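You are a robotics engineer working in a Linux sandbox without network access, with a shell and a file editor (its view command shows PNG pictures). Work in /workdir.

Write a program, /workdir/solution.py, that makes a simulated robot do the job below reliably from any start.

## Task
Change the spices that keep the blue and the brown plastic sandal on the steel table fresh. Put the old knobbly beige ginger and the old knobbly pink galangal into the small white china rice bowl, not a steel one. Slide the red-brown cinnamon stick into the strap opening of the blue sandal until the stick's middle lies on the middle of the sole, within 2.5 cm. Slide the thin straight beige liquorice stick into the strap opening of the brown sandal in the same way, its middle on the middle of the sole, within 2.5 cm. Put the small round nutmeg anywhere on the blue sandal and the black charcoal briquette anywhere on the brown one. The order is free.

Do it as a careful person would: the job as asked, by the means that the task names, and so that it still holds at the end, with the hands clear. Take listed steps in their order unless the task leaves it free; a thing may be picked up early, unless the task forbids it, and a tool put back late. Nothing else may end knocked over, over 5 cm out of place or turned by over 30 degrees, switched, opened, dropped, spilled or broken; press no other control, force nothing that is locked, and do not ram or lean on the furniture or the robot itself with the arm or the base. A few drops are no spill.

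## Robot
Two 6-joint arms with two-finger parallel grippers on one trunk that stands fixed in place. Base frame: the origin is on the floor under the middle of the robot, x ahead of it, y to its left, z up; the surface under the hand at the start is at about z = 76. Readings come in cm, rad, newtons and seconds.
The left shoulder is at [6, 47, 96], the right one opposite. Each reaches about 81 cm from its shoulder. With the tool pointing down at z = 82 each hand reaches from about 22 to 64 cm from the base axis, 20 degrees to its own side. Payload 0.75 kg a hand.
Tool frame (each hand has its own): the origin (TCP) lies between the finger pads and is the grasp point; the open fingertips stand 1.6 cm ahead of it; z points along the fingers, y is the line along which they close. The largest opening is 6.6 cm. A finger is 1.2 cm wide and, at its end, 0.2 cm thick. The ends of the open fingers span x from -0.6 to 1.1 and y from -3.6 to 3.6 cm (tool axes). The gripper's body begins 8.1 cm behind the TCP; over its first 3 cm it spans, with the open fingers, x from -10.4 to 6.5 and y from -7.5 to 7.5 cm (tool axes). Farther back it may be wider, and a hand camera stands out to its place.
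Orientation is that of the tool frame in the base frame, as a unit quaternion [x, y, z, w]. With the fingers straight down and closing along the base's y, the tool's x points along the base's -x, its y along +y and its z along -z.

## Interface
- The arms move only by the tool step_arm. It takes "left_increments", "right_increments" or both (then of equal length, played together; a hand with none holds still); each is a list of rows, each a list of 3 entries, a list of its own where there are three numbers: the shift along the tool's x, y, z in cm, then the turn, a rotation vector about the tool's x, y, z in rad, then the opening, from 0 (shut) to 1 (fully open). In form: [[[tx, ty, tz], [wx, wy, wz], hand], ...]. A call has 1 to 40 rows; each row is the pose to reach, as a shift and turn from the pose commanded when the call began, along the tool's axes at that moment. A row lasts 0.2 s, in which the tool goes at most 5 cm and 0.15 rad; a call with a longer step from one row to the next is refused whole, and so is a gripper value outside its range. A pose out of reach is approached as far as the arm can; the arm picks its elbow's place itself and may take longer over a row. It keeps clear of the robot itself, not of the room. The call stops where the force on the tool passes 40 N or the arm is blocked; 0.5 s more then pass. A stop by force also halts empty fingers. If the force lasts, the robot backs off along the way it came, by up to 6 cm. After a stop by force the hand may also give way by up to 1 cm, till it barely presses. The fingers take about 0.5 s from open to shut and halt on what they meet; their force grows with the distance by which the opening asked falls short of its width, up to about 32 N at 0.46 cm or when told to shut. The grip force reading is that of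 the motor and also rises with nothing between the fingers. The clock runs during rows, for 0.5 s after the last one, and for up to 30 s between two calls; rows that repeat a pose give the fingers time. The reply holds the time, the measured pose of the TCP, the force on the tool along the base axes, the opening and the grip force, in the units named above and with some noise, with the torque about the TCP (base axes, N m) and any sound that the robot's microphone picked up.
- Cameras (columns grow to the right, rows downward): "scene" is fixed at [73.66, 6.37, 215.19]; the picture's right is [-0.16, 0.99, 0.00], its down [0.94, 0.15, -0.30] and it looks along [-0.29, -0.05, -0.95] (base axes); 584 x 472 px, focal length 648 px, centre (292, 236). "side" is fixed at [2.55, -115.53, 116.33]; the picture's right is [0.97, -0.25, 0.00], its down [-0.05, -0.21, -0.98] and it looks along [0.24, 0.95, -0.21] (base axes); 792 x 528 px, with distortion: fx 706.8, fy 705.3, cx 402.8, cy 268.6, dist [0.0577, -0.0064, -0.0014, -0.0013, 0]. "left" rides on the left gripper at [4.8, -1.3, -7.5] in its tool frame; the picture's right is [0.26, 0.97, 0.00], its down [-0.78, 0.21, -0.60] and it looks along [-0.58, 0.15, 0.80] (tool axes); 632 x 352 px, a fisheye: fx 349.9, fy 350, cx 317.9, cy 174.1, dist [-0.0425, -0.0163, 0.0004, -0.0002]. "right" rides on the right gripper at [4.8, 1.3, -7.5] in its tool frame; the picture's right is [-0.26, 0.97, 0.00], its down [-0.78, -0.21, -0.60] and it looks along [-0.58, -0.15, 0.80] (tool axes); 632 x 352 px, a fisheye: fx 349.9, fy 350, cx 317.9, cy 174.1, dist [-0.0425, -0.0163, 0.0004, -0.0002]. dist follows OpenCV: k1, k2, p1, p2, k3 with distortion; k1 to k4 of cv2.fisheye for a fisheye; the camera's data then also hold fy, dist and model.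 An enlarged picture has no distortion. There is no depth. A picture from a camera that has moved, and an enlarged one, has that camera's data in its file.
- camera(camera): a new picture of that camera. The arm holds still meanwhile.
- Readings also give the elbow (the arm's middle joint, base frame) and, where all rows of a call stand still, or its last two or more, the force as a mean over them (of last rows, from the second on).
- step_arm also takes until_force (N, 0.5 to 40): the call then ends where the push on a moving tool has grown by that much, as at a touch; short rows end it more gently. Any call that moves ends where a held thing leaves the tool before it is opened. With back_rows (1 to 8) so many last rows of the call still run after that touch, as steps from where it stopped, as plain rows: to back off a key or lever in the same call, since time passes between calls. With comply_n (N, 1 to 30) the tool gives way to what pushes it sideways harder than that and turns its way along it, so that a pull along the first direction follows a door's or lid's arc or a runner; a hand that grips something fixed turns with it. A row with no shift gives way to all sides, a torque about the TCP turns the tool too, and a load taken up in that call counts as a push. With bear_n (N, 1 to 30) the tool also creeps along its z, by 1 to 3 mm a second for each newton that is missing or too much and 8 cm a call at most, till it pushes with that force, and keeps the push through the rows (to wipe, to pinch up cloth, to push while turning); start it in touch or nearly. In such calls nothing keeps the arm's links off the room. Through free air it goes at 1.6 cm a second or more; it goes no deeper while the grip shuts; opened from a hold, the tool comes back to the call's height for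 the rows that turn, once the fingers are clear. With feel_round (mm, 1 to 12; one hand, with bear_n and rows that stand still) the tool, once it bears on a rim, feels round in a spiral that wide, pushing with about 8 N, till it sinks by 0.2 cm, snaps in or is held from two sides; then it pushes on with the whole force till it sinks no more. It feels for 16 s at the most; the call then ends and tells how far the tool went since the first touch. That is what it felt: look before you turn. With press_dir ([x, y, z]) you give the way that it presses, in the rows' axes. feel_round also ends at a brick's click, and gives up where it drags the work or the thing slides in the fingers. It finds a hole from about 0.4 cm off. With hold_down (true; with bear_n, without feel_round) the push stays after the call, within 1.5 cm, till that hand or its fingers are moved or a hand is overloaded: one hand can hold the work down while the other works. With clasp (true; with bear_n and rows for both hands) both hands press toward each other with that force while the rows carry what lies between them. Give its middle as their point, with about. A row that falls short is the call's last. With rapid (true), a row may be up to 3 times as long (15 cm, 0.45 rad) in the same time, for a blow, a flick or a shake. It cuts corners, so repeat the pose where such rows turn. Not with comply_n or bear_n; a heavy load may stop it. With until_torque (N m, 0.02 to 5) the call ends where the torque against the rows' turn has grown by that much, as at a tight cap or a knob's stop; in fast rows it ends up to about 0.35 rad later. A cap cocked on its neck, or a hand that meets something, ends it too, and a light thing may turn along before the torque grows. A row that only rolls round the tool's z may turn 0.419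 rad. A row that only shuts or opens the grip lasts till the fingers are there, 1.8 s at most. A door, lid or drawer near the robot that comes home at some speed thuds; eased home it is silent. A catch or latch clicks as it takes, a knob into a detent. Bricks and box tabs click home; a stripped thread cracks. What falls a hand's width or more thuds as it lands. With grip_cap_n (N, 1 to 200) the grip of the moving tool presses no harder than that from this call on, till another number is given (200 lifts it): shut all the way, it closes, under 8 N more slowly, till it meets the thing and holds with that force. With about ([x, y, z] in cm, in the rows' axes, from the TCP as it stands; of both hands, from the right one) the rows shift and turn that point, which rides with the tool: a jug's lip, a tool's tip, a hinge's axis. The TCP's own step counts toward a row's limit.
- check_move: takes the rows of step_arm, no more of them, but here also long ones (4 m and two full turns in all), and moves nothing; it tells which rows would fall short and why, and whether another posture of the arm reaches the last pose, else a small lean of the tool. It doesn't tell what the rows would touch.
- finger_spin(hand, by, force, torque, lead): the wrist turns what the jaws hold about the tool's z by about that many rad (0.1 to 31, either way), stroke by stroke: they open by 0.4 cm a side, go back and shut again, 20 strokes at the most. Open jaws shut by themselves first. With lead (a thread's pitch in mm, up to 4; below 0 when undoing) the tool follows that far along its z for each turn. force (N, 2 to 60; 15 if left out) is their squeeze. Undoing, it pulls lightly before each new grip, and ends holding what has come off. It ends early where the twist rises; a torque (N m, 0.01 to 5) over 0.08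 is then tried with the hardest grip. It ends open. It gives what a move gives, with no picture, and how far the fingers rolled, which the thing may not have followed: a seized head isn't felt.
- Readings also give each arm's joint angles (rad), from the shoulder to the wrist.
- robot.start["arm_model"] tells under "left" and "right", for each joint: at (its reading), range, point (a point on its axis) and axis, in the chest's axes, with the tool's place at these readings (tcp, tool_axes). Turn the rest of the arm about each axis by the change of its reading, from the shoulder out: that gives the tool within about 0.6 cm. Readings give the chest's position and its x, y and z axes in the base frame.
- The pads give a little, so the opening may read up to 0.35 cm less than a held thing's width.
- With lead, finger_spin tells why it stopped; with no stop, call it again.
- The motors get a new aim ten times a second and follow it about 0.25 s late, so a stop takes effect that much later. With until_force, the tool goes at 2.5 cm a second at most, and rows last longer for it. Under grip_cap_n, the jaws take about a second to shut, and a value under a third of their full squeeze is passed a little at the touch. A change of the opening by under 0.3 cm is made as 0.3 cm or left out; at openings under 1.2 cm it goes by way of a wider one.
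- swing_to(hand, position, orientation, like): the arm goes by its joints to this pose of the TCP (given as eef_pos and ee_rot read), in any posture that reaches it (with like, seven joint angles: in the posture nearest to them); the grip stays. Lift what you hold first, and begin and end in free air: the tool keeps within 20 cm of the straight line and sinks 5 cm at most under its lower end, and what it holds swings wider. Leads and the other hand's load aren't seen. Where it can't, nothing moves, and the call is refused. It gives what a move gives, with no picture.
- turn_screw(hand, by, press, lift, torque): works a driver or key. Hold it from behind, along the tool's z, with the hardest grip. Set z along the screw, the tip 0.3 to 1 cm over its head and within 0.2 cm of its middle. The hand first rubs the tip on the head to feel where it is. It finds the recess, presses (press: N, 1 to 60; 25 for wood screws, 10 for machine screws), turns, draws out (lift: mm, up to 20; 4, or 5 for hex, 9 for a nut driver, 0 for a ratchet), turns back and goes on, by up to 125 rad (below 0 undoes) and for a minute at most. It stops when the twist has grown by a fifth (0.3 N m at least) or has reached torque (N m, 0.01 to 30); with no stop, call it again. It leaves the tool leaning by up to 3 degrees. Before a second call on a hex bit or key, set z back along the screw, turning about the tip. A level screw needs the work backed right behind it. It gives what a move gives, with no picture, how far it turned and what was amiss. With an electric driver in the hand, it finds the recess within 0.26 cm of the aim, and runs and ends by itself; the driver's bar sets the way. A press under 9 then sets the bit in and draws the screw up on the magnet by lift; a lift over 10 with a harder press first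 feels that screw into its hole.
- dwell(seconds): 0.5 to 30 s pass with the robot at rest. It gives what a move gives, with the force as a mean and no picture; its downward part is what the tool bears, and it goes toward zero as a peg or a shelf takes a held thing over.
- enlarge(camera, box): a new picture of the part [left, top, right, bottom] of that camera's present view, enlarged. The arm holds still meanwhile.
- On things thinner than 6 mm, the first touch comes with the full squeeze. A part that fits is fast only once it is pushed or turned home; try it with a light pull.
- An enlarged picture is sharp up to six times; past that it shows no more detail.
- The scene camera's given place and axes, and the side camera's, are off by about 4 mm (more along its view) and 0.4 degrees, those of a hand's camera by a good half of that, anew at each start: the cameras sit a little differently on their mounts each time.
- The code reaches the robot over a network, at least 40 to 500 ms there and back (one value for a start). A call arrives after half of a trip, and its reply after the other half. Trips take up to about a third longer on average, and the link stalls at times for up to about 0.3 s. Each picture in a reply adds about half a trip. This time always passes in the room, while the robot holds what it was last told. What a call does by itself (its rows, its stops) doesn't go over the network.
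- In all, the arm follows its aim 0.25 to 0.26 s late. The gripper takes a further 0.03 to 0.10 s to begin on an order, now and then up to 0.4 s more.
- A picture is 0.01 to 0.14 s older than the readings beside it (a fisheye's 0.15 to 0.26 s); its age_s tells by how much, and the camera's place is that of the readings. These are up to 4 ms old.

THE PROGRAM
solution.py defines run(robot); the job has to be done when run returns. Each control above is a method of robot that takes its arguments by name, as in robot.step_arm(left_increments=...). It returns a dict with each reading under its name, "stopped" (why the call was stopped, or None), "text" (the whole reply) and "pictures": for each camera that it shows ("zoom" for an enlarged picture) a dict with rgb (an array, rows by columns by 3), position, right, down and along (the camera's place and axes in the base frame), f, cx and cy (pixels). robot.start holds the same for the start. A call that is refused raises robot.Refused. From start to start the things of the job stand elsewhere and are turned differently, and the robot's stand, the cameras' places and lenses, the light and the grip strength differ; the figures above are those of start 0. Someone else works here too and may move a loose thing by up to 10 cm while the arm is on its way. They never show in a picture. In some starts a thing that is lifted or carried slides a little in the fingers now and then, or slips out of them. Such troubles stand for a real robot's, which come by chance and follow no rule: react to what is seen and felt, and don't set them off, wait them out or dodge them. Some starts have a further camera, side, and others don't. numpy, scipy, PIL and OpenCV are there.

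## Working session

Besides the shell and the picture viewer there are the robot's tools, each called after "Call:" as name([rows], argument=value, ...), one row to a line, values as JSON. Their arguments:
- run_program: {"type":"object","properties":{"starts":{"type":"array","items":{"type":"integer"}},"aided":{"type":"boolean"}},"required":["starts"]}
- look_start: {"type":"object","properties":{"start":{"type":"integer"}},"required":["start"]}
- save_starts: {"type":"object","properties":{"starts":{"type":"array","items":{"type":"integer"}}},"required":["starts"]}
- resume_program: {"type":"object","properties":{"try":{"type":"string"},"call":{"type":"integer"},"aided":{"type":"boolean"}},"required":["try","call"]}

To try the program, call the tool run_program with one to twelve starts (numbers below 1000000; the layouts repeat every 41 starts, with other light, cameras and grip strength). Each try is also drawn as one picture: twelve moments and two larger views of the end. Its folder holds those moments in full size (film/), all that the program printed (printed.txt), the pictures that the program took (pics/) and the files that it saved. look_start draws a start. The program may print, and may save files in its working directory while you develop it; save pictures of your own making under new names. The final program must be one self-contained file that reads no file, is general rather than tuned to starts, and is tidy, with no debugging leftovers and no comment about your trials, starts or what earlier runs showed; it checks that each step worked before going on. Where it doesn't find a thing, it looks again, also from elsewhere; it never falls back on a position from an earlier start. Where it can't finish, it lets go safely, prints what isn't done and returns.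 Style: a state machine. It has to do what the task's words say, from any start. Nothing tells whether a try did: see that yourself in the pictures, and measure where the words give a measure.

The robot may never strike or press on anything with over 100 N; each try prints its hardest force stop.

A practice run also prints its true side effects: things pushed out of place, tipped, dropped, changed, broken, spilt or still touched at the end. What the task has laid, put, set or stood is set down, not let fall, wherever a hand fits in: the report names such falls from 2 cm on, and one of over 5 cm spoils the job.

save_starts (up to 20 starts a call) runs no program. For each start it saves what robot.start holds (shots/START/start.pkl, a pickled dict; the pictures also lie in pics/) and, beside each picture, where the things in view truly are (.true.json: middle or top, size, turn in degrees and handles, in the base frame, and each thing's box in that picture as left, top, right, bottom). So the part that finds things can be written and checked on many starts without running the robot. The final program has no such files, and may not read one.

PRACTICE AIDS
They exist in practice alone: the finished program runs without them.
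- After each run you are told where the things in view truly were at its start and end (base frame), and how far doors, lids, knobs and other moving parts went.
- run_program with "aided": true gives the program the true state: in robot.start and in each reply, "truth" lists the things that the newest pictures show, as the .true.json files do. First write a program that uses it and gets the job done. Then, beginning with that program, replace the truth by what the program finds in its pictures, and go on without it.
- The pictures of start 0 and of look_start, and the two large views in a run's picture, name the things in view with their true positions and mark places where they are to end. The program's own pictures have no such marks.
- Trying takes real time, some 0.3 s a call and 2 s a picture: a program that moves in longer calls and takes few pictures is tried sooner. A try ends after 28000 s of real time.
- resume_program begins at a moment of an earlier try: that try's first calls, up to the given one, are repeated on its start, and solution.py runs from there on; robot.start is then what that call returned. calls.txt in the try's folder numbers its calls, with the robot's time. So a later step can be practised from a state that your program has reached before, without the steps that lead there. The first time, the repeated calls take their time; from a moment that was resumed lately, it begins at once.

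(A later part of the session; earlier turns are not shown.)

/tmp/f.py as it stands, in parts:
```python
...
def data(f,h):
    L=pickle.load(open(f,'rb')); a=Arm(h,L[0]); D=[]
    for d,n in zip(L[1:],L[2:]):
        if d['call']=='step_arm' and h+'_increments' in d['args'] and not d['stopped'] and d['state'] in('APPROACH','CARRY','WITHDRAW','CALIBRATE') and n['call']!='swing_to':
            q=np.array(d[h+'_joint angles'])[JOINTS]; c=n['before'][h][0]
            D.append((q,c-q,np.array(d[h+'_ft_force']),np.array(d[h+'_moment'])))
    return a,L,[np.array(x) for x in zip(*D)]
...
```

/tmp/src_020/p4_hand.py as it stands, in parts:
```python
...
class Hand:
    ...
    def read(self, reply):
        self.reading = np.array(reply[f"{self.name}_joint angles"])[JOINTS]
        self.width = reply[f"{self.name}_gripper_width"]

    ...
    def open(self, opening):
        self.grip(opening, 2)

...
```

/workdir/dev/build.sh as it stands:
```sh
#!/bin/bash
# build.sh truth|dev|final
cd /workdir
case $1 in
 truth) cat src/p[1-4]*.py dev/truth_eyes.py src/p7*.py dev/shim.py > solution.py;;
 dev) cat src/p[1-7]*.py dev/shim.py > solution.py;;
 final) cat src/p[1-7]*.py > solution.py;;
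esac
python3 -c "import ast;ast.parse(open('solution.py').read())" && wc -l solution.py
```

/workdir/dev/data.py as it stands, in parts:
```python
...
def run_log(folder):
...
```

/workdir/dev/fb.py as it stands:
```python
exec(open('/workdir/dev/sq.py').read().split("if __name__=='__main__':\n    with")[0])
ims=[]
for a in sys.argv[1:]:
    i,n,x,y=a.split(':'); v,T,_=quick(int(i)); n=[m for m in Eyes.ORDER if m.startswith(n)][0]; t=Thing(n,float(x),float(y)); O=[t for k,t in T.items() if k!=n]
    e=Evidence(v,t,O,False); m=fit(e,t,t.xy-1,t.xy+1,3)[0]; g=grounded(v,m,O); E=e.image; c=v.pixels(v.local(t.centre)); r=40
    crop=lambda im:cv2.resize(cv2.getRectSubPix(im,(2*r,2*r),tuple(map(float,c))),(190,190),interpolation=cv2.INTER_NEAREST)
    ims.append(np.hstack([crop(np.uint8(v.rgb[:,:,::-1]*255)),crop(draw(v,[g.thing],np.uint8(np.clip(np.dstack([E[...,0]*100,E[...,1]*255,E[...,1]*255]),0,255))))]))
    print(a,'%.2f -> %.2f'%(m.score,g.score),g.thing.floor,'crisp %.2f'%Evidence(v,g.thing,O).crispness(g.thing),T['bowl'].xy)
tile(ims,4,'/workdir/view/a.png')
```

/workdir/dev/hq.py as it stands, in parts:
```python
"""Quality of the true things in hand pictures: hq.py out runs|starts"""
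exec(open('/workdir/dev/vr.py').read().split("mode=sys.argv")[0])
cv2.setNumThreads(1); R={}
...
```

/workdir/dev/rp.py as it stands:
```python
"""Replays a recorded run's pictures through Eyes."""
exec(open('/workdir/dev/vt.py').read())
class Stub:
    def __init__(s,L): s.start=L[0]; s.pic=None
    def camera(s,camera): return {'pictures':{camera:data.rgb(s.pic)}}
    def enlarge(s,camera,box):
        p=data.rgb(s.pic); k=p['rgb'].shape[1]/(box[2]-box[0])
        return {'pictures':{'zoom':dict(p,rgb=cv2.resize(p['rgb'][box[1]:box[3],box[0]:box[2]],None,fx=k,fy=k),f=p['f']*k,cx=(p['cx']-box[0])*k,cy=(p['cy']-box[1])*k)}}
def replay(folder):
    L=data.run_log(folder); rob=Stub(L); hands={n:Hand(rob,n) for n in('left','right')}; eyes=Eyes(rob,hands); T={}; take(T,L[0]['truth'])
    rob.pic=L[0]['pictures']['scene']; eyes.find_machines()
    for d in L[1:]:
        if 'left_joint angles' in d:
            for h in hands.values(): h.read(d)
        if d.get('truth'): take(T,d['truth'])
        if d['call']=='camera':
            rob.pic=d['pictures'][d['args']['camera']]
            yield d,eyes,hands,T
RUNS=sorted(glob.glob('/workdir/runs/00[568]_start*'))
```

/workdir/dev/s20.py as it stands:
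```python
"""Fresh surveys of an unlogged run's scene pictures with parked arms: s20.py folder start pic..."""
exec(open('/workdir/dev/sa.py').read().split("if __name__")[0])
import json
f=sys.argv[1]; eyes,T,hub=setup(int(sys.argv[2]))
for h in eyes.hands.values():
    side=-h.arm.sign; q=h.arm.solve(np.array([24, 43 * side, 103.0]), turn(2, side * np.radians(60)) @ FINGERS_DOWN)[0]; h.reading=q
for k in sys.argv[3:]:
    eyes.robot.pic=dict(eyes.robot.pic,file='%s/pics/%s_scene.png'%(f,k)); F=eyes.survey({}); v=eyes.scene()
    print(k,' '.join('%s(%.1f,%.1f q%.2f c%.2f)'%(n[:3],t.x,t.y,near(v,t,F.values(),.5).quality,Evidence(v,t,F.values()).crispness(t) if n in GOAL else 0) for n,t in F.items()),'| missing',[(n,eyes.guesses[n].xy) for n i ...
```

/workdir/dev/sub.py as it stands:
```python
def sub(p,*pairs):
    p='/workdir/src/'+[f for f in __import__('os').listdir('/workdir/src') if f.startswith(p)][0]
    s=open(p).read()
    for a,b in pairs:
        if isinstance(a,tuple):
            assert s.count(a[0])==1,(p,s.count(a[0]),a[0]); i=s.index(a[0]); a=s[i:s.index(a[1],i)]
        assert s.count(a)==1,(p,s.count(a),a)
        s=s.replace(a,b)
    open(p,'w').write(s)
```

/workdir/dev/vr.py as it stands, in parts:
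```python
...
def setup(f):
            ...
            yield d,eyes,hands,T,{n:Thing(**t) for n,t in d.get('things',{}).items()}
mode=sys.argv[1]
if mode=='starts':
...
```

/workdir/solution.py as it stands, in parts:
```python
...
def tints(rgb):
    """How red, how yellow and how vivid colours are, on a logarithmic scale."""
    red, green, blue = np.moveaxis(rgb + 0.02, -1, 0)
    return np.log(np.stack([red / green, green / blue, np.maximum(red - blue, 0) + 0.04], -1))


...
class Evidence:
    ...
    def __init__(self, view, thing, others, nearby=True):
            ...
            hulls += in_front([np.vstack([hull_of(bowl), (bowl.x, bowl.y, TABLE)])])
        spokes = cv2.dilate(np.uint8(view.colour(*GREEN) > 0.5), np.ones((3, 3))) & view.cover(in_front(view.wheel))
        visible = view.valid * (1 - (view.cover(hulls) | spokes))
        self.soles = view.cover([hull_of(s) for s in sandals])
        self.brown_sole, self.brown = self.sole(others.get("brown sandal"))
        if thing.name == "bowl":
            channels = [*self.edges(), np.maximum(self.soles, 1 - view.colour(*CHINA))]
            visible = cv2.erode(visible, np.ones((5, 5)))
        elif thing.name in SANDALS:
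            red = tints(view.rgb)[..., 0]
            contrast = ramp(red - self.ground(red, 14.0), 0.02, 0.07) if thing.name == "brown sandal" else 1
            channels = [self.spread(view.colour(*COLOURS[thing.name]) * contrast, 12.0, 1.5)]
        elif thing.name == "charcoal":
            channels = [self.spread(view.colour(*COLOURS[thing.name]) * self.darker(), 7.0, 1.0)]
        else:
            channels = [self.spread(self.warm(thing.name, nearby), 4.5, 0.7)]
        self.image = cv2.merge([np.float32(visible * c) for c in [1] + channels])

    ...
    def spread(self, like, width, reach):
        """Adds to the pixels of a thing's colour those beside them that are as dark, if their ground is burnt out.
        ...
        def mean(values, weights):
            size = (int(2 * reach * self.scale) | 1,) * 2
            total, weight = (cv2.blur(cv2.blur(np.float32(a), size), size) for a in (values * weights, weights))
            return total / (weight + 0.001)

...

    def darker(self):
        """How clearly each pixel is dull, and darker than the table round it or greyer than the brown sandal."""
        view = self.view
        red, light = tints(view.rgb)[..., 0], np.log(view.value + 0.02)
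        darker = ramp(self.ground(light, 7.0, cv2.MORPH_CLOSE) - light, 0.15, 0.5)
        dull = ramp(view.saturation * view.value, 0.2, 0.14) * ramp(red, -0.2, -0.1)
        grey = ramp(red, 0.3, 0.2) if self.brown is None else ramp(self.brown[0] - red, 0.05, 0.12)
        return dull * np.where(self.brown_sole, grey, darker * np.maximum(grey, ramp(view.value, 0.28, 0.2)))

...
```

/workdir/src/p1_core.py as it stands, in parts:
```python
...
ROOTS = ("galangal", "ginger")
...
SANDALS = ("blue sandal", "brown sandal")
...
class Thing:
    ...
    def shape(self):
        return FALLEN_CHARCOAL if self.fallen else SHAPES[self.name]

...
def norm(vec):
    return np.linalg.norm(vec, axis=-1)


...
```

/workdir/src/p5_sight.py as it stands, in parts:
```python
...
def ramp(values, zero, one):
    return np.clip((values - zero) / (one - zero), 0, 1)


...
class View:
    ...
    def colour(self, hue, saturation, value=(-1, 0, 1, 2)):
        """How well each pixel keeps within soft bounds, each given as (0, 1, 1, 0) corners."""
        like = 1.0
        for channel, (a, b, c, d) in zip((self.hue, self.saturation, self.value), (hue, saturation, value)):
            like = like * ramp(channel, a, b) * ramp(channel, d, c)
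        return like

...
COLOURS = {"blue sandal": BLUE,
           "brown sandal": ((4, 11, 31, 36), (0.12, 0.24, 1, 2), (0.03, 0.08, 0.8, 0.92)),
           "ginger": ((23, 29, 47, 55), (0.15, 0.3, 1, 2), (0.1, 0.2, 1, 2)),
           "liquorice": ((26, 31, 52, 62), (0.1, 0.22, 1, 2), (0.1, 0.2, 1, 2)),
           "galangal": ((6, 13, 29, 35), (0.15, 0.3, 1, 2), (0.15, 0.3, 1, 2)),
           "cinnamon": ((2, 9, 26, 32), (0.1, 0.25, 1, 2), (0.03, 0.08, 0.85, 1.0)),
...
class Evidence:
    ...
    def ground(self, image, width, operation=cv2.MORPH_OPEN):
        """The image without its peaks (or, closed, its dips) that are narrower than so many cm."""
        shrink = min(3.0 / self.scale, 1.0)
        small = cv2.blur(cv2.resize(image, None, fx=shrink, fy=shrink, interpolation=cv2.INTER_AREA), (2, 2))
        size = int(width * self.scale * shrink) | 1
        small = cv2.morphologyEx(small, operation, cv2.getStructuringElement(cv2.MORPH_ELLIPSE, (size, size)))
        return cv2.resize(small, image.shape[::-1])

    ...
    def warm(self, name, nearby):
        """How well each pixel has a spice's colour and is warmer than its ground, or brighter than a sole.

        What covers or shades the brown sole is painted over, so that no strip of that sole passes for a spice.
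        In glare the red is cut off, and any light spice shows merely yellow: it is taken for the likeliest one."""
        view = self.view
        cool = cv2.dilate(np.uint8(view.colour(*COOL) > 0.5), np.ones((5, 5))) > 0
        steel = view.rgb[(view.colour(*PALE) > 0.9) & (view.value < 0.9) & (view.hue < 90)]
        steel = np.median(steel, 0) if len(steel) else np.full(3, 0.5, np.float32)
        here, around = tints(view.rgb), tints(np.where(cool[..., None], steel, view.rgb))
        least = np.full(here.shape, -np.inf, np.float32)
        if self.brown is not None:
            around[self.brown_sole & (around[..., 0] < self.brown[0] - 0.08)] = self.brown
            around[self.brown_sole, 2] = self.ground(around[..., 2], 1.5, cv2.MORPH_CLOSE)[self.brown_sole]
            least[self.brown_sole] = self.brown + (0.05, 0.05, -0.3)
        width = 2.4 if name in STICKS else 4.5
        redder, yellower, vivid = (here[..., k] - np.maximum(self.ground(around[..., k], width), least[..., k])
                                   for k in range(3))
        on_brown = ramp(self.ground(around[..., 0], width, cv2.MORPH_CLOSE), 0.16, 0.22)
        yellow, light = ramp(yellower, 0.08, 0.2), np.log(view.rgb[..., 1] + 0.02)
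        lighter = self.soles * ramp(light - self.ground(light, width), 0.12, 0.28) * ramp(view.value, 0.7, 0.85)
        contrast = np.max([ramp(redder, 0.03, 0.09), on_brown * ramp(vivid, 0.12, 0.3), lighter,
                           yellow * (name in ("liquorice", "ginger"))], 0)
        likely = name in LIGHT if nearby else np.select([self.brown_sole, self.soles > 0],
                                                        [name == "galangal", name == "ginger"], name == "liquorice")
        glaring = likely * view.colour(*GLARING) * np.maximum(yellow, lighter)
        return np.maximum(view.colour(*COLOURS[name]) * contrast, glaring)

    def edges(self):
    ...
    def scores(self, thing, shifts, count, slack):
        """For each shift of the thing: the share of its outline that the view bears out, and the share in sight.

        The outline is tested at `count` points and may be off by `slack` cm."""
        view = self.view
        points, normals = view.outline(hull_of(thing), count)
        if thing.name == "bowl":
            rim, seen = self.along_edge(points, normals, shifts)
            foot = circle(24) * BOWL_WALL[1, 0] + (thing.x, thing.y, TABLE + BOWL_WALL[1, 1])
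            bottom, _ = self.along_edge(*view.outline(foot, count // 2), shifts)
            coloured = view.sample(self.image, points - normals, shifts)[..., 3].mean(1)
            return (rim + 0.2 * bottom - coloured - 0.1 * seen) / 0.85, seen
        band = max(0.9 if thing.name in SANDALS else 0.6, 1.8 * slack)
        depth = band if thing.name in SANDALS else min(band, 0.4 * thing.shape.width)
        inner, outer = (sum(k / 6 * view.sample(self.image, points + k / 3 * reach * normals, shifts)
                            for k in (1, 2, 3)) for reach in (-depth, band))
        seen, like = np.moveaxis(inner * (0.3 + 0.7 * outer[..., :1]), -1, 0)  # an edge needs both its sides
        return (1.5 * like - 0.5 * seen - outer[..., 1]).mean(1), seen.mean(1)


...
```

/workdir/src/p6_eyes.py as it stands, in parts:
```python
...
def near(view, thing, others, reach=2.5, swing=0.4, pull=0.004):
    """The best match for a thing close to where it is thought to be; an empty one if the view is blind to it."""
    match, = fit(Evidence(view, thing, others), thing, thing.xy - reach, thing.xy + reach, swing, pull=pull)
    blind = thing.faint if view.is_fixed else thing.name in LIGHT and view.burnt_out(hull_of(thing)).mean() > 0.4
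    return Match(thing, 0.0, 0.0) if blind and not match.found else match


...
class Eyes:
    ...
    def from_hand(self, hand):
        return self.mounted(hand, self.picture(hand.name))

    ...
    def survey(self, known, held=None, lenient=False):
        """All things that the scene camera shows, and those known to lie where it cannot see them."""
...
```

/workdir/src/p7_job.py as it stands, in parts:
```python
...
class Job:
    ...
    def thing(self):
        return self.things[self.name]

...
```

View /workdir/view/a.png

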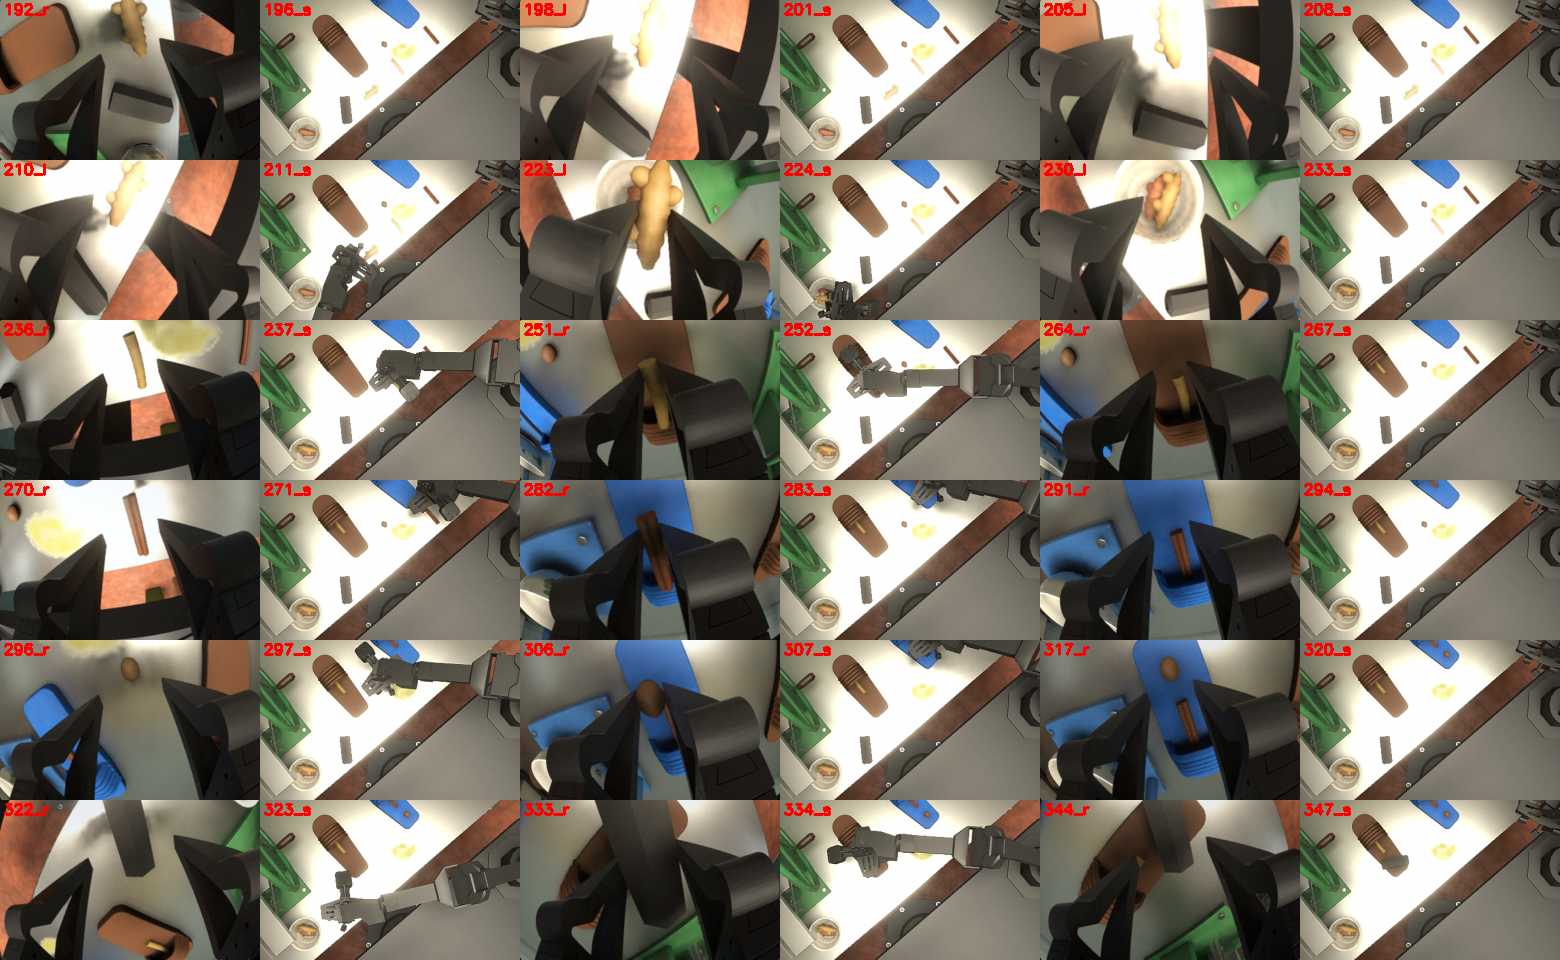

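```bash
cd /workdir; python - <<'E'
import cv2,numpy as np,glob,os
fs=sorted(glob.glob('runs/020_start35/pics/*.png')); fs=[f for f in fs if 20<int(os.path.basename(f)[:3])<195 and 'zoom' not in f]
print(len(fs))
ims=[]
for f in fs[-48:]:
    im=cv2.imread(f); im=cv2.resize(im[120:380,90:520] if 'scene' in f else im,(195,120),interpolation=cv2.INTER_AREA); cv2.putText(im,os.path.basename(f)[:5],(3,14),0,.5,(0,0,255),2); ims.append(im)
ims+=[ims[0]*0]*(-len(ims)%8)
cv2.imwrite('view/a.png',np.vstack([np.hstack(ims[i:i+8]) for i in range(0,len(ims),8)]))
E
```

```text
39
```

View /workdir/view/a.png

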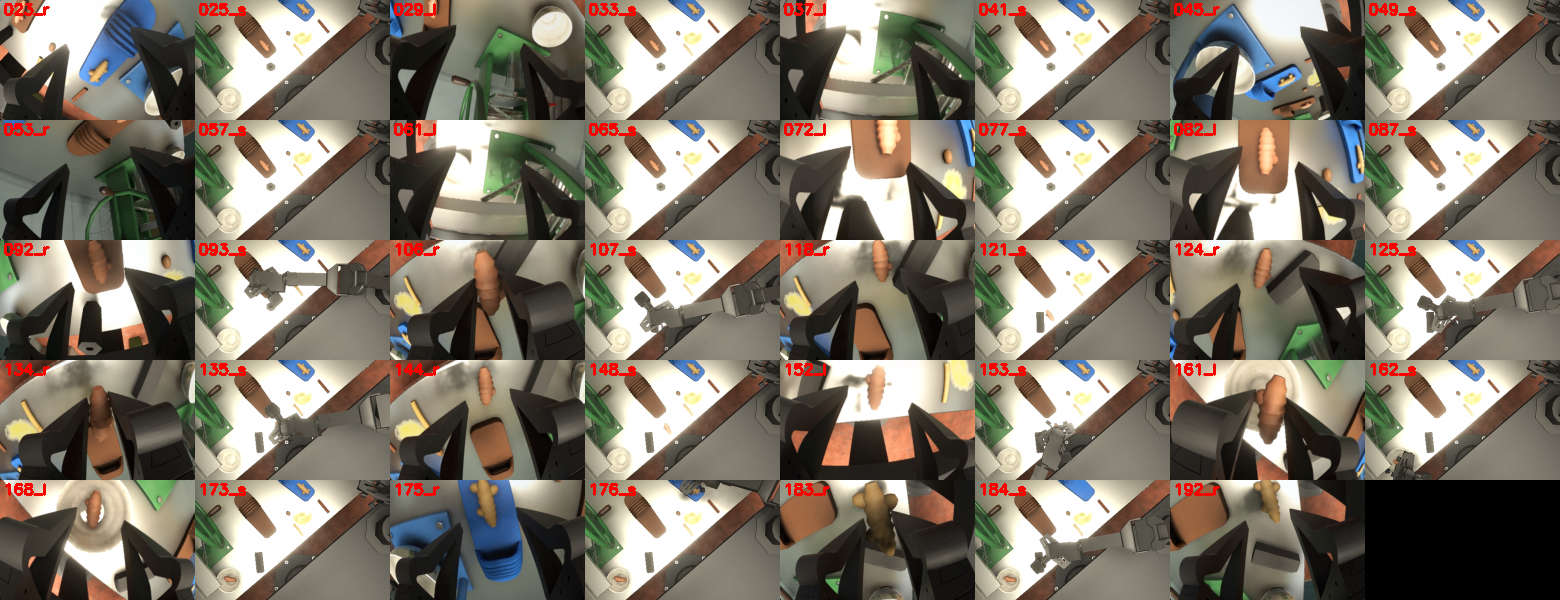

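```bash
cd /workdir; python dev/s20.py runs/020_start35 35 025; python - <<'E'
import sys; sys.path.insert(0,'dev'); import data
o=[]
for f,lo,hi in(('025_start98',74,108),('025_start156',197,243),('025_start33',88,96),('025_start33',203,213)):
    L=data.run_log('runs/'+f)
    o+=['%s:%d'%(f,d['index']) for d in L if lo<=d.get('index',0)<hi and d['call']=='camera' and d['state']=='AIM' and d['args']['camera']!='scene']
open('/tmp/lst','w').write(' '.join(o))
E
python dev/rv.py $(cat /tmp/lst) | cut -c1-150
```

```text
025 blu(53.1,-30.8 q1.00 c0.00) bro(51.9,-6.8 q0.99 c0.00) bow(36.5,21.0 q0.81 c0.00) cin(33.6,-34.0 q0.98 c1.21) gal(44.7,-6.8 q0.94 c0.43) liq(33.1,-17.7 q0.92 c0.41) gin(45.9,-31.7 q0.76 c0.85) cha(35.2,-3.0 q0.96 c0.59) nut(42.0,-19.1 q0.94 c0.85) | missing []
025_start98:78 AIM {}
025_start98:89 AIM {'gal': '0.4/1.0', 'nut': '0.8/0.4'}
025_start98:97 AIM {'liq': '0.9/0.3', 'gal': '0.4/1.0'}
025_start98:104 AIM {'blu': '0.9/0.2', 'liq': '1.0/0.6'}
025_start156:200 AIM {'blu': '0.7/0.5', 'bro': '0.9/0.4', 'cha': '0.4/1.0', 'cin': '1.0/0.4'}
025_start156:211 AIM {'cha': '0.7/0.4'}
025_start156:226 AIM {'bro': '0.8/0.4', 'liq': '1.0/0.4', 'cha': '0.4/1.0'}
025_start156:236 AIM {'cha': '0.4/0.6'}
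025_start33:91 AIM {'liq': '1.0/0.6'}
025_start33:208 AIM {'bro': '0.9/0.4', 'liq': '1.0/0.4', 'cha': '0.3/1.0'}
```

View /workdir/view/a.png

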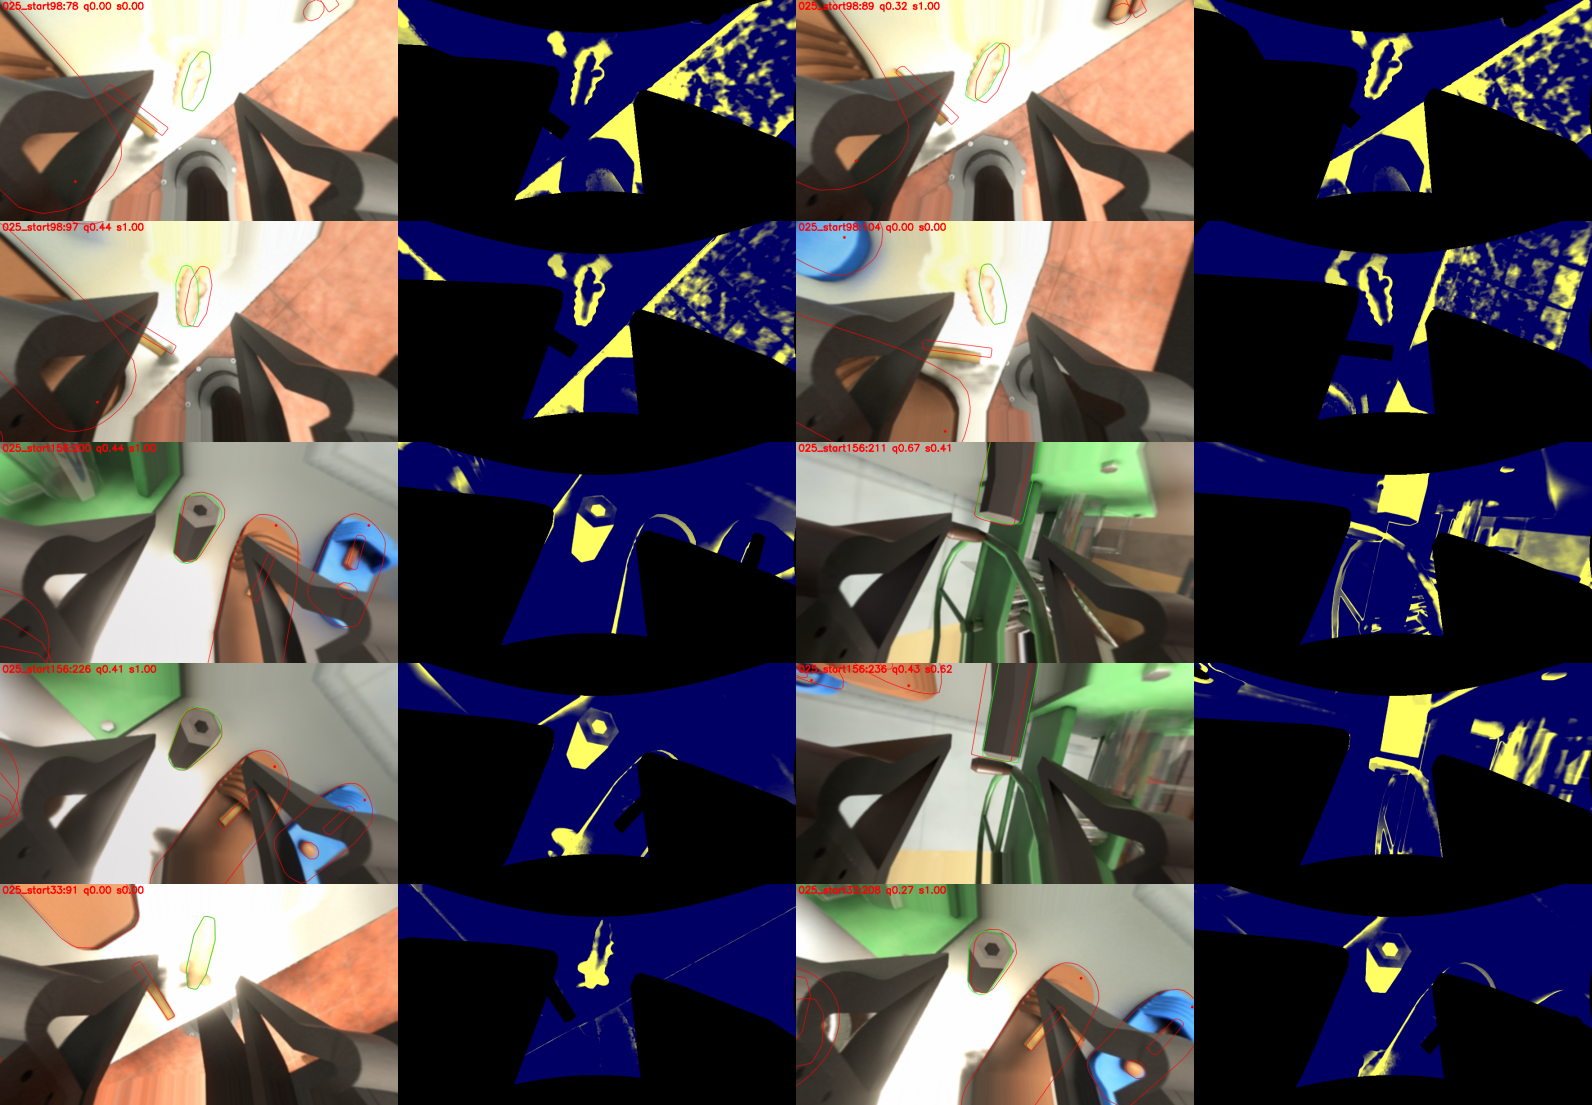

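```bash
cd /workdir; python dev/lg.py runs/025_start156 209 221 | cut -c1-220; python - <<'E'
exec(open('/workdir/dev/sub.py').read())
sub('p5',
('''        return np.maximum(view.colour(*COLOURS[name]) * contrast, glaring)
''','''        like = np.maximum(view.colour(*COLOURS[name]) * contrast, glaring)
        enclosed = self.ground(np.float32(like), 2.0, cv2.MORPH_CLOSE) * (nearby and name in ROOTS)
        return np.maximum(like, ramp(view.rgb[..., 1], 0.85, 0.92) * ramp(enclosed, 0.4, 0.7))
'''),
('''        band = max(0.9 if thing.name in SANDALS''','''        low = points[:, 2] < thing.floor + thing.shape.height - 0.1 if thing.upright and not view.is_fixed else []
        if sum(low) > 0.3 * count:  # the briquette's lit top can be as light as the steel
            points, normals = points[low], normals[low]
        band = max(0.9 if thing.name in SANDALS'''))
E
grep -n '"charcoal": Shape' src/p1_core.py;  python dev/rv.py $(cat /tmp/lst) | cut -c1-150
```

```text
209 APPROACH l 22 last [ 15.2 -42.9  18.8] pos [52.98  7.79 86.52] F [-14.  19.   4.] w 6.57 0.1 q [ 0.97  1.04  0.82 -1.04  1.35  1.79] 
210 APPROACH l 6 last [-2.2 -0.6 -2. ] pos [52.95  7.51 86.96] F [ 1. -1. -8.] w 6.57 0.1 q [ 0.98  1.03  0.83 -1.04  1.34  1.8 ] 
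211 AIM camera {'camera': 'left'}
212 AIM camera {'camera': 'scene'}
213 GRASP l 12 last [3.2 0.7 4.8] pos [54.67  8.47 84.15] F [-15.  19.   4.] w 6.57 0.1 q [ 0.94  1.1   0.8  -1.06  1.31  1.82] 
214 GRASP l 3 last [0.4 0.1 0.3] pos [54.79  8.3  84.05] F [ 2. -4.  4.] w 6.57 0.1 q [ 0.94  1.1   0.8  -1.06  1.3   1.83] 
215 GRASP l 4 last [-1.3 -0.4 -0.8] pos [54.82  8.38 84.04] F [ 4. -7. -2.] w 6.57 0.0 q [ 0.94  1.1   0.8  -1.07  1.3   1.83] 
216 GRASP l 4 last [0. 0. 0.] pos [54.82  8.38 84.09] F [-2.  4. -1.] w 0.0 8.2 q [ 0.94  1.1   0.8  -1.07  1.3   1.83] 
217 GRASP l 2 last [0. 0. 0.] pos [54.82  8.37 84.12] F [-3.  5. -1.] w 6.61 0.0 q [ 0.94  1.1   0.8  -1.07  1.3   1.83] 
218 GRASP l 16 last [-1.4 -0.2 -6. ] pos [51.27  6.29 87.39] F [ 16. -24.  -6.] w 6.61 0.0 q [ 1.01  1.03  0.83 -1.04  1.37  1.82] 
219 WITHDRAW l 28 last [-11.1  45.  -14. ] pos [ 23.32  43.13 103.42] F [10. -3.  4.] w 6.61 0.1 q [ 0.19 -0.63  2.21  0.03  1.53  1.23] 
220 WITHDRAW swing_to {'hand': 'left', 'position': [23.41439236546877, 43.10889866599757, 103.93063520208511], 'like': [0.1909355805723567, -0.6413208149250216, 0.0, 2.203218133108494, 0.026222734893427475, 1.52823941407
221 SURVEY camera {'camera': 'scene'}
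56:          "charcoal": Shape(4.0, 3.5, 9.0, (6.6, 5.8), 16)}
025_start98:78 AIM {'gal': '0.6/1.0'}
025_start98:89 AIM {'gal': '0.7/1.0', 'nut': '0.8/0.4'}
025_start98:97 AIM {'liq': '0.9/0.3', 'gal': '0.7/1.0'}
025_start98:104 AIM {'blu': '0.9/0.2', 'liq': '1.0/0.6'}
025_start156:200 AIM {'blu': '0.7/0.5', 'bro': '0.9/0.4', 'cha': '0.9/1.0', 'cin': '1.0/0.4'}
025_start156:211 AIM {'cha': '0.9/0.3'}
025_start156:226 AIM {'bro': '0.8/0.4', 'liq': '1.0/0.4', 'cha': '0.9/1.0'}
025_start156:236 AIM {'cha': '0.8/0.6'}
025_start33:91 AIM {'liq': '1.0/0.6'}
025_start33:208 AIM {'bro': '0.9/0.4', 'liq': '1.0/0.4', 'cha': '0.8/1.0'}
```

```bash
cd /workdir; cat > dev/ca.py <<'E'
exec(open('/workdir/dev/vr.py').read().split("mode=sys.argv")[0])
o=[]
for f in sorted(glob.glob('/workdir/runs/01[5679]_start*')+glob.glob('/workdir/runs/025_start*')):
    for d,eyes,hands,T,K in setup(f):
        c=d['args']['camera']
        if d['state']=='AIM' and c!='scene' and d['name']=='charcoal' and norm(K['charcoal'].xy-T['charcoal'].xy)<2.5:
            v=eyes.from_hand(hands[c]); g=K[d['name']]; m=near(v,g,K.values(),2.0,pull=.025); ray=g.xy-v.position[:2]; ray/=norm(ray); e=m.thing.xy-g.xy
            o.append('%s:%d%s q%.1f s%.1f %+.1f/%+.1f'%(f[14:].replace('_start','_'),d['index'],'' if m.found else '!',m.quality,m.seen,e@ray,ray[0]*e[1]-ray[1]*e[0]))
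print(' | '.join(o))
E
export OMP_NUM_THREADS=1; (SRC=/tmp/src_020 python dev/ca.py > /tmp/a.txt) & python dev/ca.py > /tmp/b.txt; wait; cat /tmp/a.txt; echo; cat /tmp/b.txt; python - <<'E'
import sys; sys.path.insert(0,'dev'); import data
L=data.run_log('runs/025_start156')
for d in L:
    if d.get('index') in(211,213,222): print(d['index'],d['things']['charcoal'],[round(float(x),3) for x in d['offsets']['left']])
E
```

```text
015_9:453 q0.9 s1.0 -0.1/-0.1 | 016_9:258 q0.8 s1.0 +0.1/+0.1 | 017_25:189 q1.0 s1.0 -0.1/-0.1 | 017_27:201 q1.0 s1.0 -0.2/-0.1 | 017_28:148 q1.0 s1.0 -0.0/+0.2 | 017_29:155! q0.6 s0.3 +0.3/+0.3 | 017_29:162! q0.6 s0.3 +0.0/+0.2 | 017_29:168 q1.0 s1.0 +0.1/+0.0 | 017_30:185 q1.0 s1.0 +0.1/+0.1 | 017_9:209 q0.8 s1.0 -0.4/-0.3 | 019_13:166 q1.0 s1.0 -0.1/-0.1 | 019_28:148 q1.0 s1.0 -0.1/+0.2 | 019_41:176 q0.9 s1.0 -0.0/-0.3 | 019_44:180 q0.9 s0.4 +0.5/-0.0 | 019_53:159! q0.6 s0.3 -0.2/-0.8 | 019_53:165! q0.6 s0.3 -0.4/-0.8 | 019_53:172! q0.6 s0.3 -0.6/-0.7 | 019_53:178! q0.5 s0.3 -0.2/-0.8 | 019_53:184! q0.6 s0.3 -0.2/-0.8 | 019_71:194 q1.0 s1.0 -0.1/-0.0 | 025_144:169 q0.9 s1.0 +0.1/+0.0 | 025_156:200 q0.9 s1.0 -0.3/+0.3 | 025_156:211 q0.8 s0.4 +0.1/+0.4 | 025_156:226 q0.9 s1.0 +0.1/+0.1 | 025_156:236 q0.8 s0.5 +0.5/+0.9 | 025_156:246 q0.9 s1.0 -0.1/+0.1 | 025_33:208 q0.8 s1.0 -0.3/+0.4 | 025_33:216 q1.0 s0.3 -0.4/+0.3 | 025_98:275 q0.9 s0.4 +0.3/+0.4
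211 {'name': 'charcoal', 'x': np.float64(57.71000000000001), 'y': np.float64(9.249999999999995), 'yaw': np.float64(0.0), 'floor': 76.0, 'fallen': False, 'sure': True, 'faint': False} [0.002, 0.007, 0.002, -0.038, 0.016, 0.005, 1.136, -0.7, -0.065]
213 {'name': 'charcoal', 'x': np.float64(56.00000000000001), 'y': np.float64(8.379999999999995), 'yaw': np.float64(0.0), 'floor': 76.0, 'fallen': False, 'sure': True, 'faint': False} [0.001, 0.006, 0.002, -0.034, 0.015, 0.003, 1.09, -0.643, -0.084]
222 {'name': 'charcoal', 'x': np.float64(56.00000000000001), 'y': np.float64(8.379999999999995), 'yaw': np.float64(0.0), 'floor': 76.0, 'fallen': False, 'sure': False, 'faint': False} [0.001, 0.006, 0.002, -0.034, 0.015, 0.003, 1.09, -0.643, -0.084]Traceback (most recent call last):
  File "/workdir/dev/ca.py", line 4, in <module>
    for d,eyes,hands,T,K in setup(f):
                            ~~~~~^^^
  File "<string>", line 25, in setup
TypeError: Thing.__init__() got an unexpected keyword argument 'faint'
```

```bash
cd /workdir; export OMP_NUM_THREADS=1; (python dev/sa.py > /tmp/sa_new.txt 2>&1; python dev/vr.py surveys runs/017_start2[579] runs/019_start* > /tmp/sv1.txt 2>&1 & python dev/vr.py surveys runs/025_start* runs/017_start9 runs/017_start30 > /tmp/sv2.txt 2>&1; wait; echo ok > /tmp/done1) > /dev/null 2>&1 &
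rm -f /tmp/done1; sleep 575; cat /tmp/sa_new.txt
```

```text
0  wheel:1.9 cin:WRONG 1.7/0(q0.96 s0.39) nut:WRONG 1.7/0(q0.93 s0.76)
21  cha:none(q0.50 s0.82)
23  nut:WRONG 35.4/0(q0.00 s0.00)
35  cin:WRONG 67.3/88(q0.33 s0.11)
83  nut:WRONG 11.8/0(q0.00 s0.00)
87  nut:WRONG 21.0/0(q0.65 s0.18)
98  wheel:1.9 bow:WRONG 2.2/0(q0.92 s0.60) gal:WRONG 1.9/2(q0.96 s1.00) liq:WRONG 1.8/0(q0.95 s1.00) cha:WRONG 1.9/0(q0.98 s1.00) blu:WRONG 1.8/0(q0.97 s0.95) bro:WRONG 1.8/0(q0.94 s0.85)
100  nut:weak0.61
107  wheel:1.7
109  gin:weak0.61
131  bow:none(q0.46 s0.44)
140  bow:none(q0.66 s0.45)
```

```bash
for i in $(seq 114); do [ -f /tmp/done1 ] && break; sleep 5; done; cat /tmp/sa_new.txt /tmp/sv1.txt /tmp/sv2.txt | cut -c1-400; ls /tmp/done1
```

```text
0  wheel:1.9 cin:WRONG 1.7/0(q0.96 s0.39) nut:WRONG 1.7/0(q0.93 s0.76)
21  cha:none(q0.50 s0.82)
23  nut:WRONG 35.4/0(q0.00 s0.00)
35  cin:WRONG 67.3/88(q0.33 s0.11)
83  nut:WRONG 11.8/0(q0.00 s0.00)
87  nut:WRONG 21.0/0(q0.65 s0.18)
98  wheel:1.9 bow:WRONG 2.2/0(q0.92 s0.60) gal:WRONG 1.9/2(q0.96 s1.00) liq:WRONG 1.8/0(q0.95 s1.00) cha:WRONG 1.9/0(q0.98 s1.00) blu:WRONG 1.8/0(q0.97 s0.95) bro:WRONG 1.8/0(q0.94 s0.85)
100  nut:weak0.61
107  wheel:1.7
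109  gin:weak0.61
131  bow:none(q0.46 s0.44)
140  bow:none(q0.66 s0.45)
166  bow:weak0.62
017_start25 
017_start27 
017_start29 
019_start13 
019_start28 
019_start41 
019_start44 
019_start53 
019_start71  [7 cin:none] [19 cin:none] [25 cin:none]
025_start144 
025_start156  [7 liq:none nut:none] [18 liq:none nut:none]
025_start33  [7 liq:none] [18 liq:none] [24 liq:none]
025_start98  [7 gin:1.6/1 bow:2.2/0 gal:1.9/2 cin:1.7/0 liq:1.8/0 nut:1.6/0 cha:1.9/0 blu:1.8/0 bro:1.8/0] [18 gin:1.6/1 bow:2.2/0 gal:1.9/1 cin:1.7/0 liq:1.8/0 nut:1.6/0 cha:1.9/0 blu:1.8/0 bro:1.8/0] [34 gin:1.6/1 bow:2.2/0 gal:1.9/0 cin:1.7/0 liq:1.8/0 nut:1.6/0 cha:1.9/0 blu:1.8/0 bro:1.8/0] [52 gin:1.6/0 bow:2.2/0 gal:2.0/1 cin:1.7/0 liq:1.8/0 nut:1.6/0 cha:1.9/0 blu:1.8/0 bro:1.8/0] [74 gin:
017_start9 
017_start30 
/tmp/done1
```

```bash
cd /workdir; L=$(python - <<'E'
exec(open('/workdir/dev/sa.py').read().split("if __name__")[0])
for i,n in((23,'nutmeg'),(83,'nutmeg'),(87,'nutmeg'),(35,'cinnamon')):
    eyes,T,_=setup(i); t=eyes.survey({})[n]; print('%d:%s:%.1f:%.1f'%(i,n[:3],t.x,t.y))
eyes,T,_=setup(21); print('21:cha:%.1f:%.1f'%tuple(T['charcoal'].xy))
E
); python dev/fb.py $L
```

```text
23:nut:29.1:10.7 0.60 -> 0.60 76.0 crisp 0.25 [30.6 15.4]
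83:nut:40.9:-14.2 0.00 -> 0.00 76.0 crisp 0.00 [42.52 26.83]
87:nut:40.1:-25.3 0.00 -> 0.00 76.0 crisp 0.16 [33.48 39.44]
35:cin:27.3:33.5 0.32 -> 0.32 76.0 crisp 1.37 [35.8  21.02]
21:cha:48.8:10.0 0.42 -> 0.42 76.0 crisp 0.64 [35.15 11.75]
```

View /workdir/view/a.png

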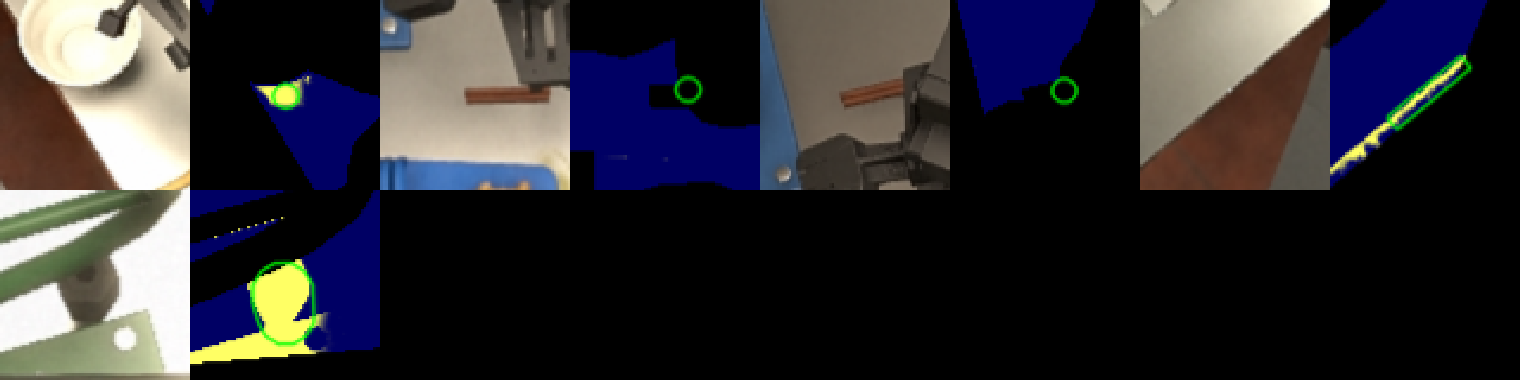

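```bash
cd /workdir; python - <<'E'
exec(open('/workdir/dev/sub.py').read())
sub('p5',
('''        low = points[:, 2] < thing.floor + thing.shape.height - 0.1 if thing.upright and not view.is_fixed else []
        if sum(low) > 0.3 * count:  # the briquette's lit top can be as light as the steel
            points, normals = points[low], normals[low]
''','''        low = points[:, 2] < points[:, 2].max() - 0.1
        if thing.upright and not view.is_fixed and low.mean() > 0.3:  # the briquette's top can be as light as the steel
            points, normals = points[low], normals[low]
'''),
('''        elif thing.name in SANDALS:
            red = tints(view.rgb)[..., 0]
            contrast = ramp(red - self.ground(red, 14.0), 0.02, 0.07) if thing.name == "brown sandal" else 1
            channels = [self.spread(view.colour(*COLOURS[thing.name]) * contrast, 12.0, 1.5)]
''','''        elif thing.name in SANDALS:
            contrast = self.redder() if thing.name == "brown sandal" else 1
            channels = [self.spread(view.colour(*COLOURS[thing.name]) * contrast, 12.0, 1.5)]
'''),
('''    def darker(self):''','''    def redder(self):
        """How clearly each pixel is redder than the table a sandal's width away."""
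        red = tints(self.view.rgb)[..., 0]
        return ramp(red - self.ground(red, 14.0), 0.02, 0.07)

    def darker(self):'''))
E
dev/build.sh final; awk 'length>120{print FILENAME": "FNR": "length}' src/*.py; python -m pyflakes solution.py 2>&1 | head; sed -n '/def warm/,/def edges/p' src/p5*.py; sed -n '/def search/,/def choose/p' src/p7*.py; cp -r src /tmp/src_026; OMP_NUM_THREADS=1 python dev/ca.py | tr '|' '\n' | grep -c '!'
```

```text
2303 solution.py
python3.13: No module named pyflakes
    def warm(self, name, nearby):
        """How well each pixel has a spice's colour and is warmer than its ground, or brighter than a sole.

        What covers or shades the brown sole is painted over, so that no strip of that sole passes for a spice.
        In glare the red is cut off, and any light spice shows merely yellow: it is taken for the likeliest one."""
        view = self.view
        cool = cv2.dilate(np.uint8(view.colour(*COOL) > 0.5), np.ones((5, 5))) > 0
        steel = view.rgb[(view.colour(*PALE) > 0.9) & (view.value < 0.9) & (view.hue < 90)]
        steel = np.median(steel, 0) if len(steel) else np.full(3, 0.5, np.float32)
        here, around = tints(view.rgb), tints(np.where(cool[..., None], steel, view.rgb))
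        least = np.full(here.shape, -np.inf, np.float32)
        if self.brown is not None:
            around[self.brown_sole & (around[..., 0] < self.brown[0] - 0.08)] = self.brown
            around[self.brown_sole, 2] = self.ground(around[..., 2], 1.5, cv2.MORPH_CLOSE)[self.brown_sole]
            least[self.brown_sole] = self.brown + (0.05, 0.05, -0.3)
        width = 2.4 if name in STICKS else 4.5
        redder, yellower, vivid = (here[..., k] - np.maximum(self.ground(around[..., k], width), least[..., k])
                                   for k in range(3))
        on_brown = ramp(self.ground(around[..., 0], width, cv2.MORPH_CLOSE), 0.16, 0.22)
        yellow, light = ramp(yellower, 0.08, 0.2), np.log(view.rgb[..., 1] + 0.02)
        lighter = self.soles * ramp(light - self.ground(light, width), 0.12, 0.28) * ramp(view.value, 0.7, 0.85)
        contrast = np.max([ramp(redder, 0.03, 0.09), on_brown * ramp(vivid, 0.12, 0.3), lighter,
                           yellow * (name in ("liquorice", "ginger"))], 0)
        likely = name in LIGHT if nearby else np.select([self.brown_sole, self.soles > 0],
                                                        [name == "galangal", name == "ginger"], name == "liquorice")
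        glaring = likely * view.colour(*GLARING) * np.maximum(yellow, lighter)
        like = np.maximum(view.colour(*COLOURS[name]) * contrast, glaring)
        enclosed = self.ground(np.float32(like), 2.0, cv2.MORPH_CLOSE) * (nearby and name in ROOTS)
        return np.maximum(like, ramp(view.rgb[..., 1], 0.85, 0.92) * ramp(enclosed, 0.4, 0.7))

    def edges(self):
    def search(self):
        """Looks for missing things with a hand's camera, first where they were or where the scene camera is blind."""
        missing, spots = self.missing(), grid(*table_area(self.eyes.wheel), 2.5)
        spots = np.column_stack([spots, np.full(len(spots), SOLE + 1)])
        hints = [known[n] for known in (self.last_known, self.eyes.guesses) for n in missing if n in known]
        if set(missing) & set(ROOTS) - set(self.last_known):
            hints += [self.things[s] for s in SANDALS if s in self.things]
        worth = 1.2 - self.machines.sight_is_free(spots, self.eyes.scene_position)
        worth += 0.5 * self.eyes.scene().burnt_out(spots)
        worth *= self.machines.distance(spots) > 0
        worth *= 1 + sum(10 * np.exp(-norm(spots[:, :2] - hint.xy) ** 2 / 200) for hint in hints)
        worth *= np.prod([1 - 0.8 * shown for shown, _ in self.looks], 0)
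        options = []
        for hand in self.hands.values():
            space = self.space(hand)
            poses = self.free_poses(hand, space)
            shown = self.eyes.would_show(hand, poses, spots, self.machines)
            fresh = np.prod([ramp(norm(hand.arm.pose(poses)[0] - was), 0, 15) for _, was in self.looks], 0)
            options.append((hand, space, poses, shown, fresh * (shown @ worth)))
        self.hand, space, poses, shown, merits = max(options, key=lambda option: option[-1].max(initial=0))
        best = self.travel_to_best(self.hand, poses, merits, space)
        if best is None or not shown[best].any():
            self.looks.append((np.zeros(len(spots)), self.hand.pose[0]))
        else:
            view, _ = self.eyes.observe(self.hand, self.things)
            self.looks.append((shown[best] * ~view.burnt_out(spots), self.hand.pose[0]))
            self.things.update(self.eyes.seek(view, missing, self.things, spots[shown[best] > 0, :2]))
        return State.WITHDRAW

    def choose(self):
7
```

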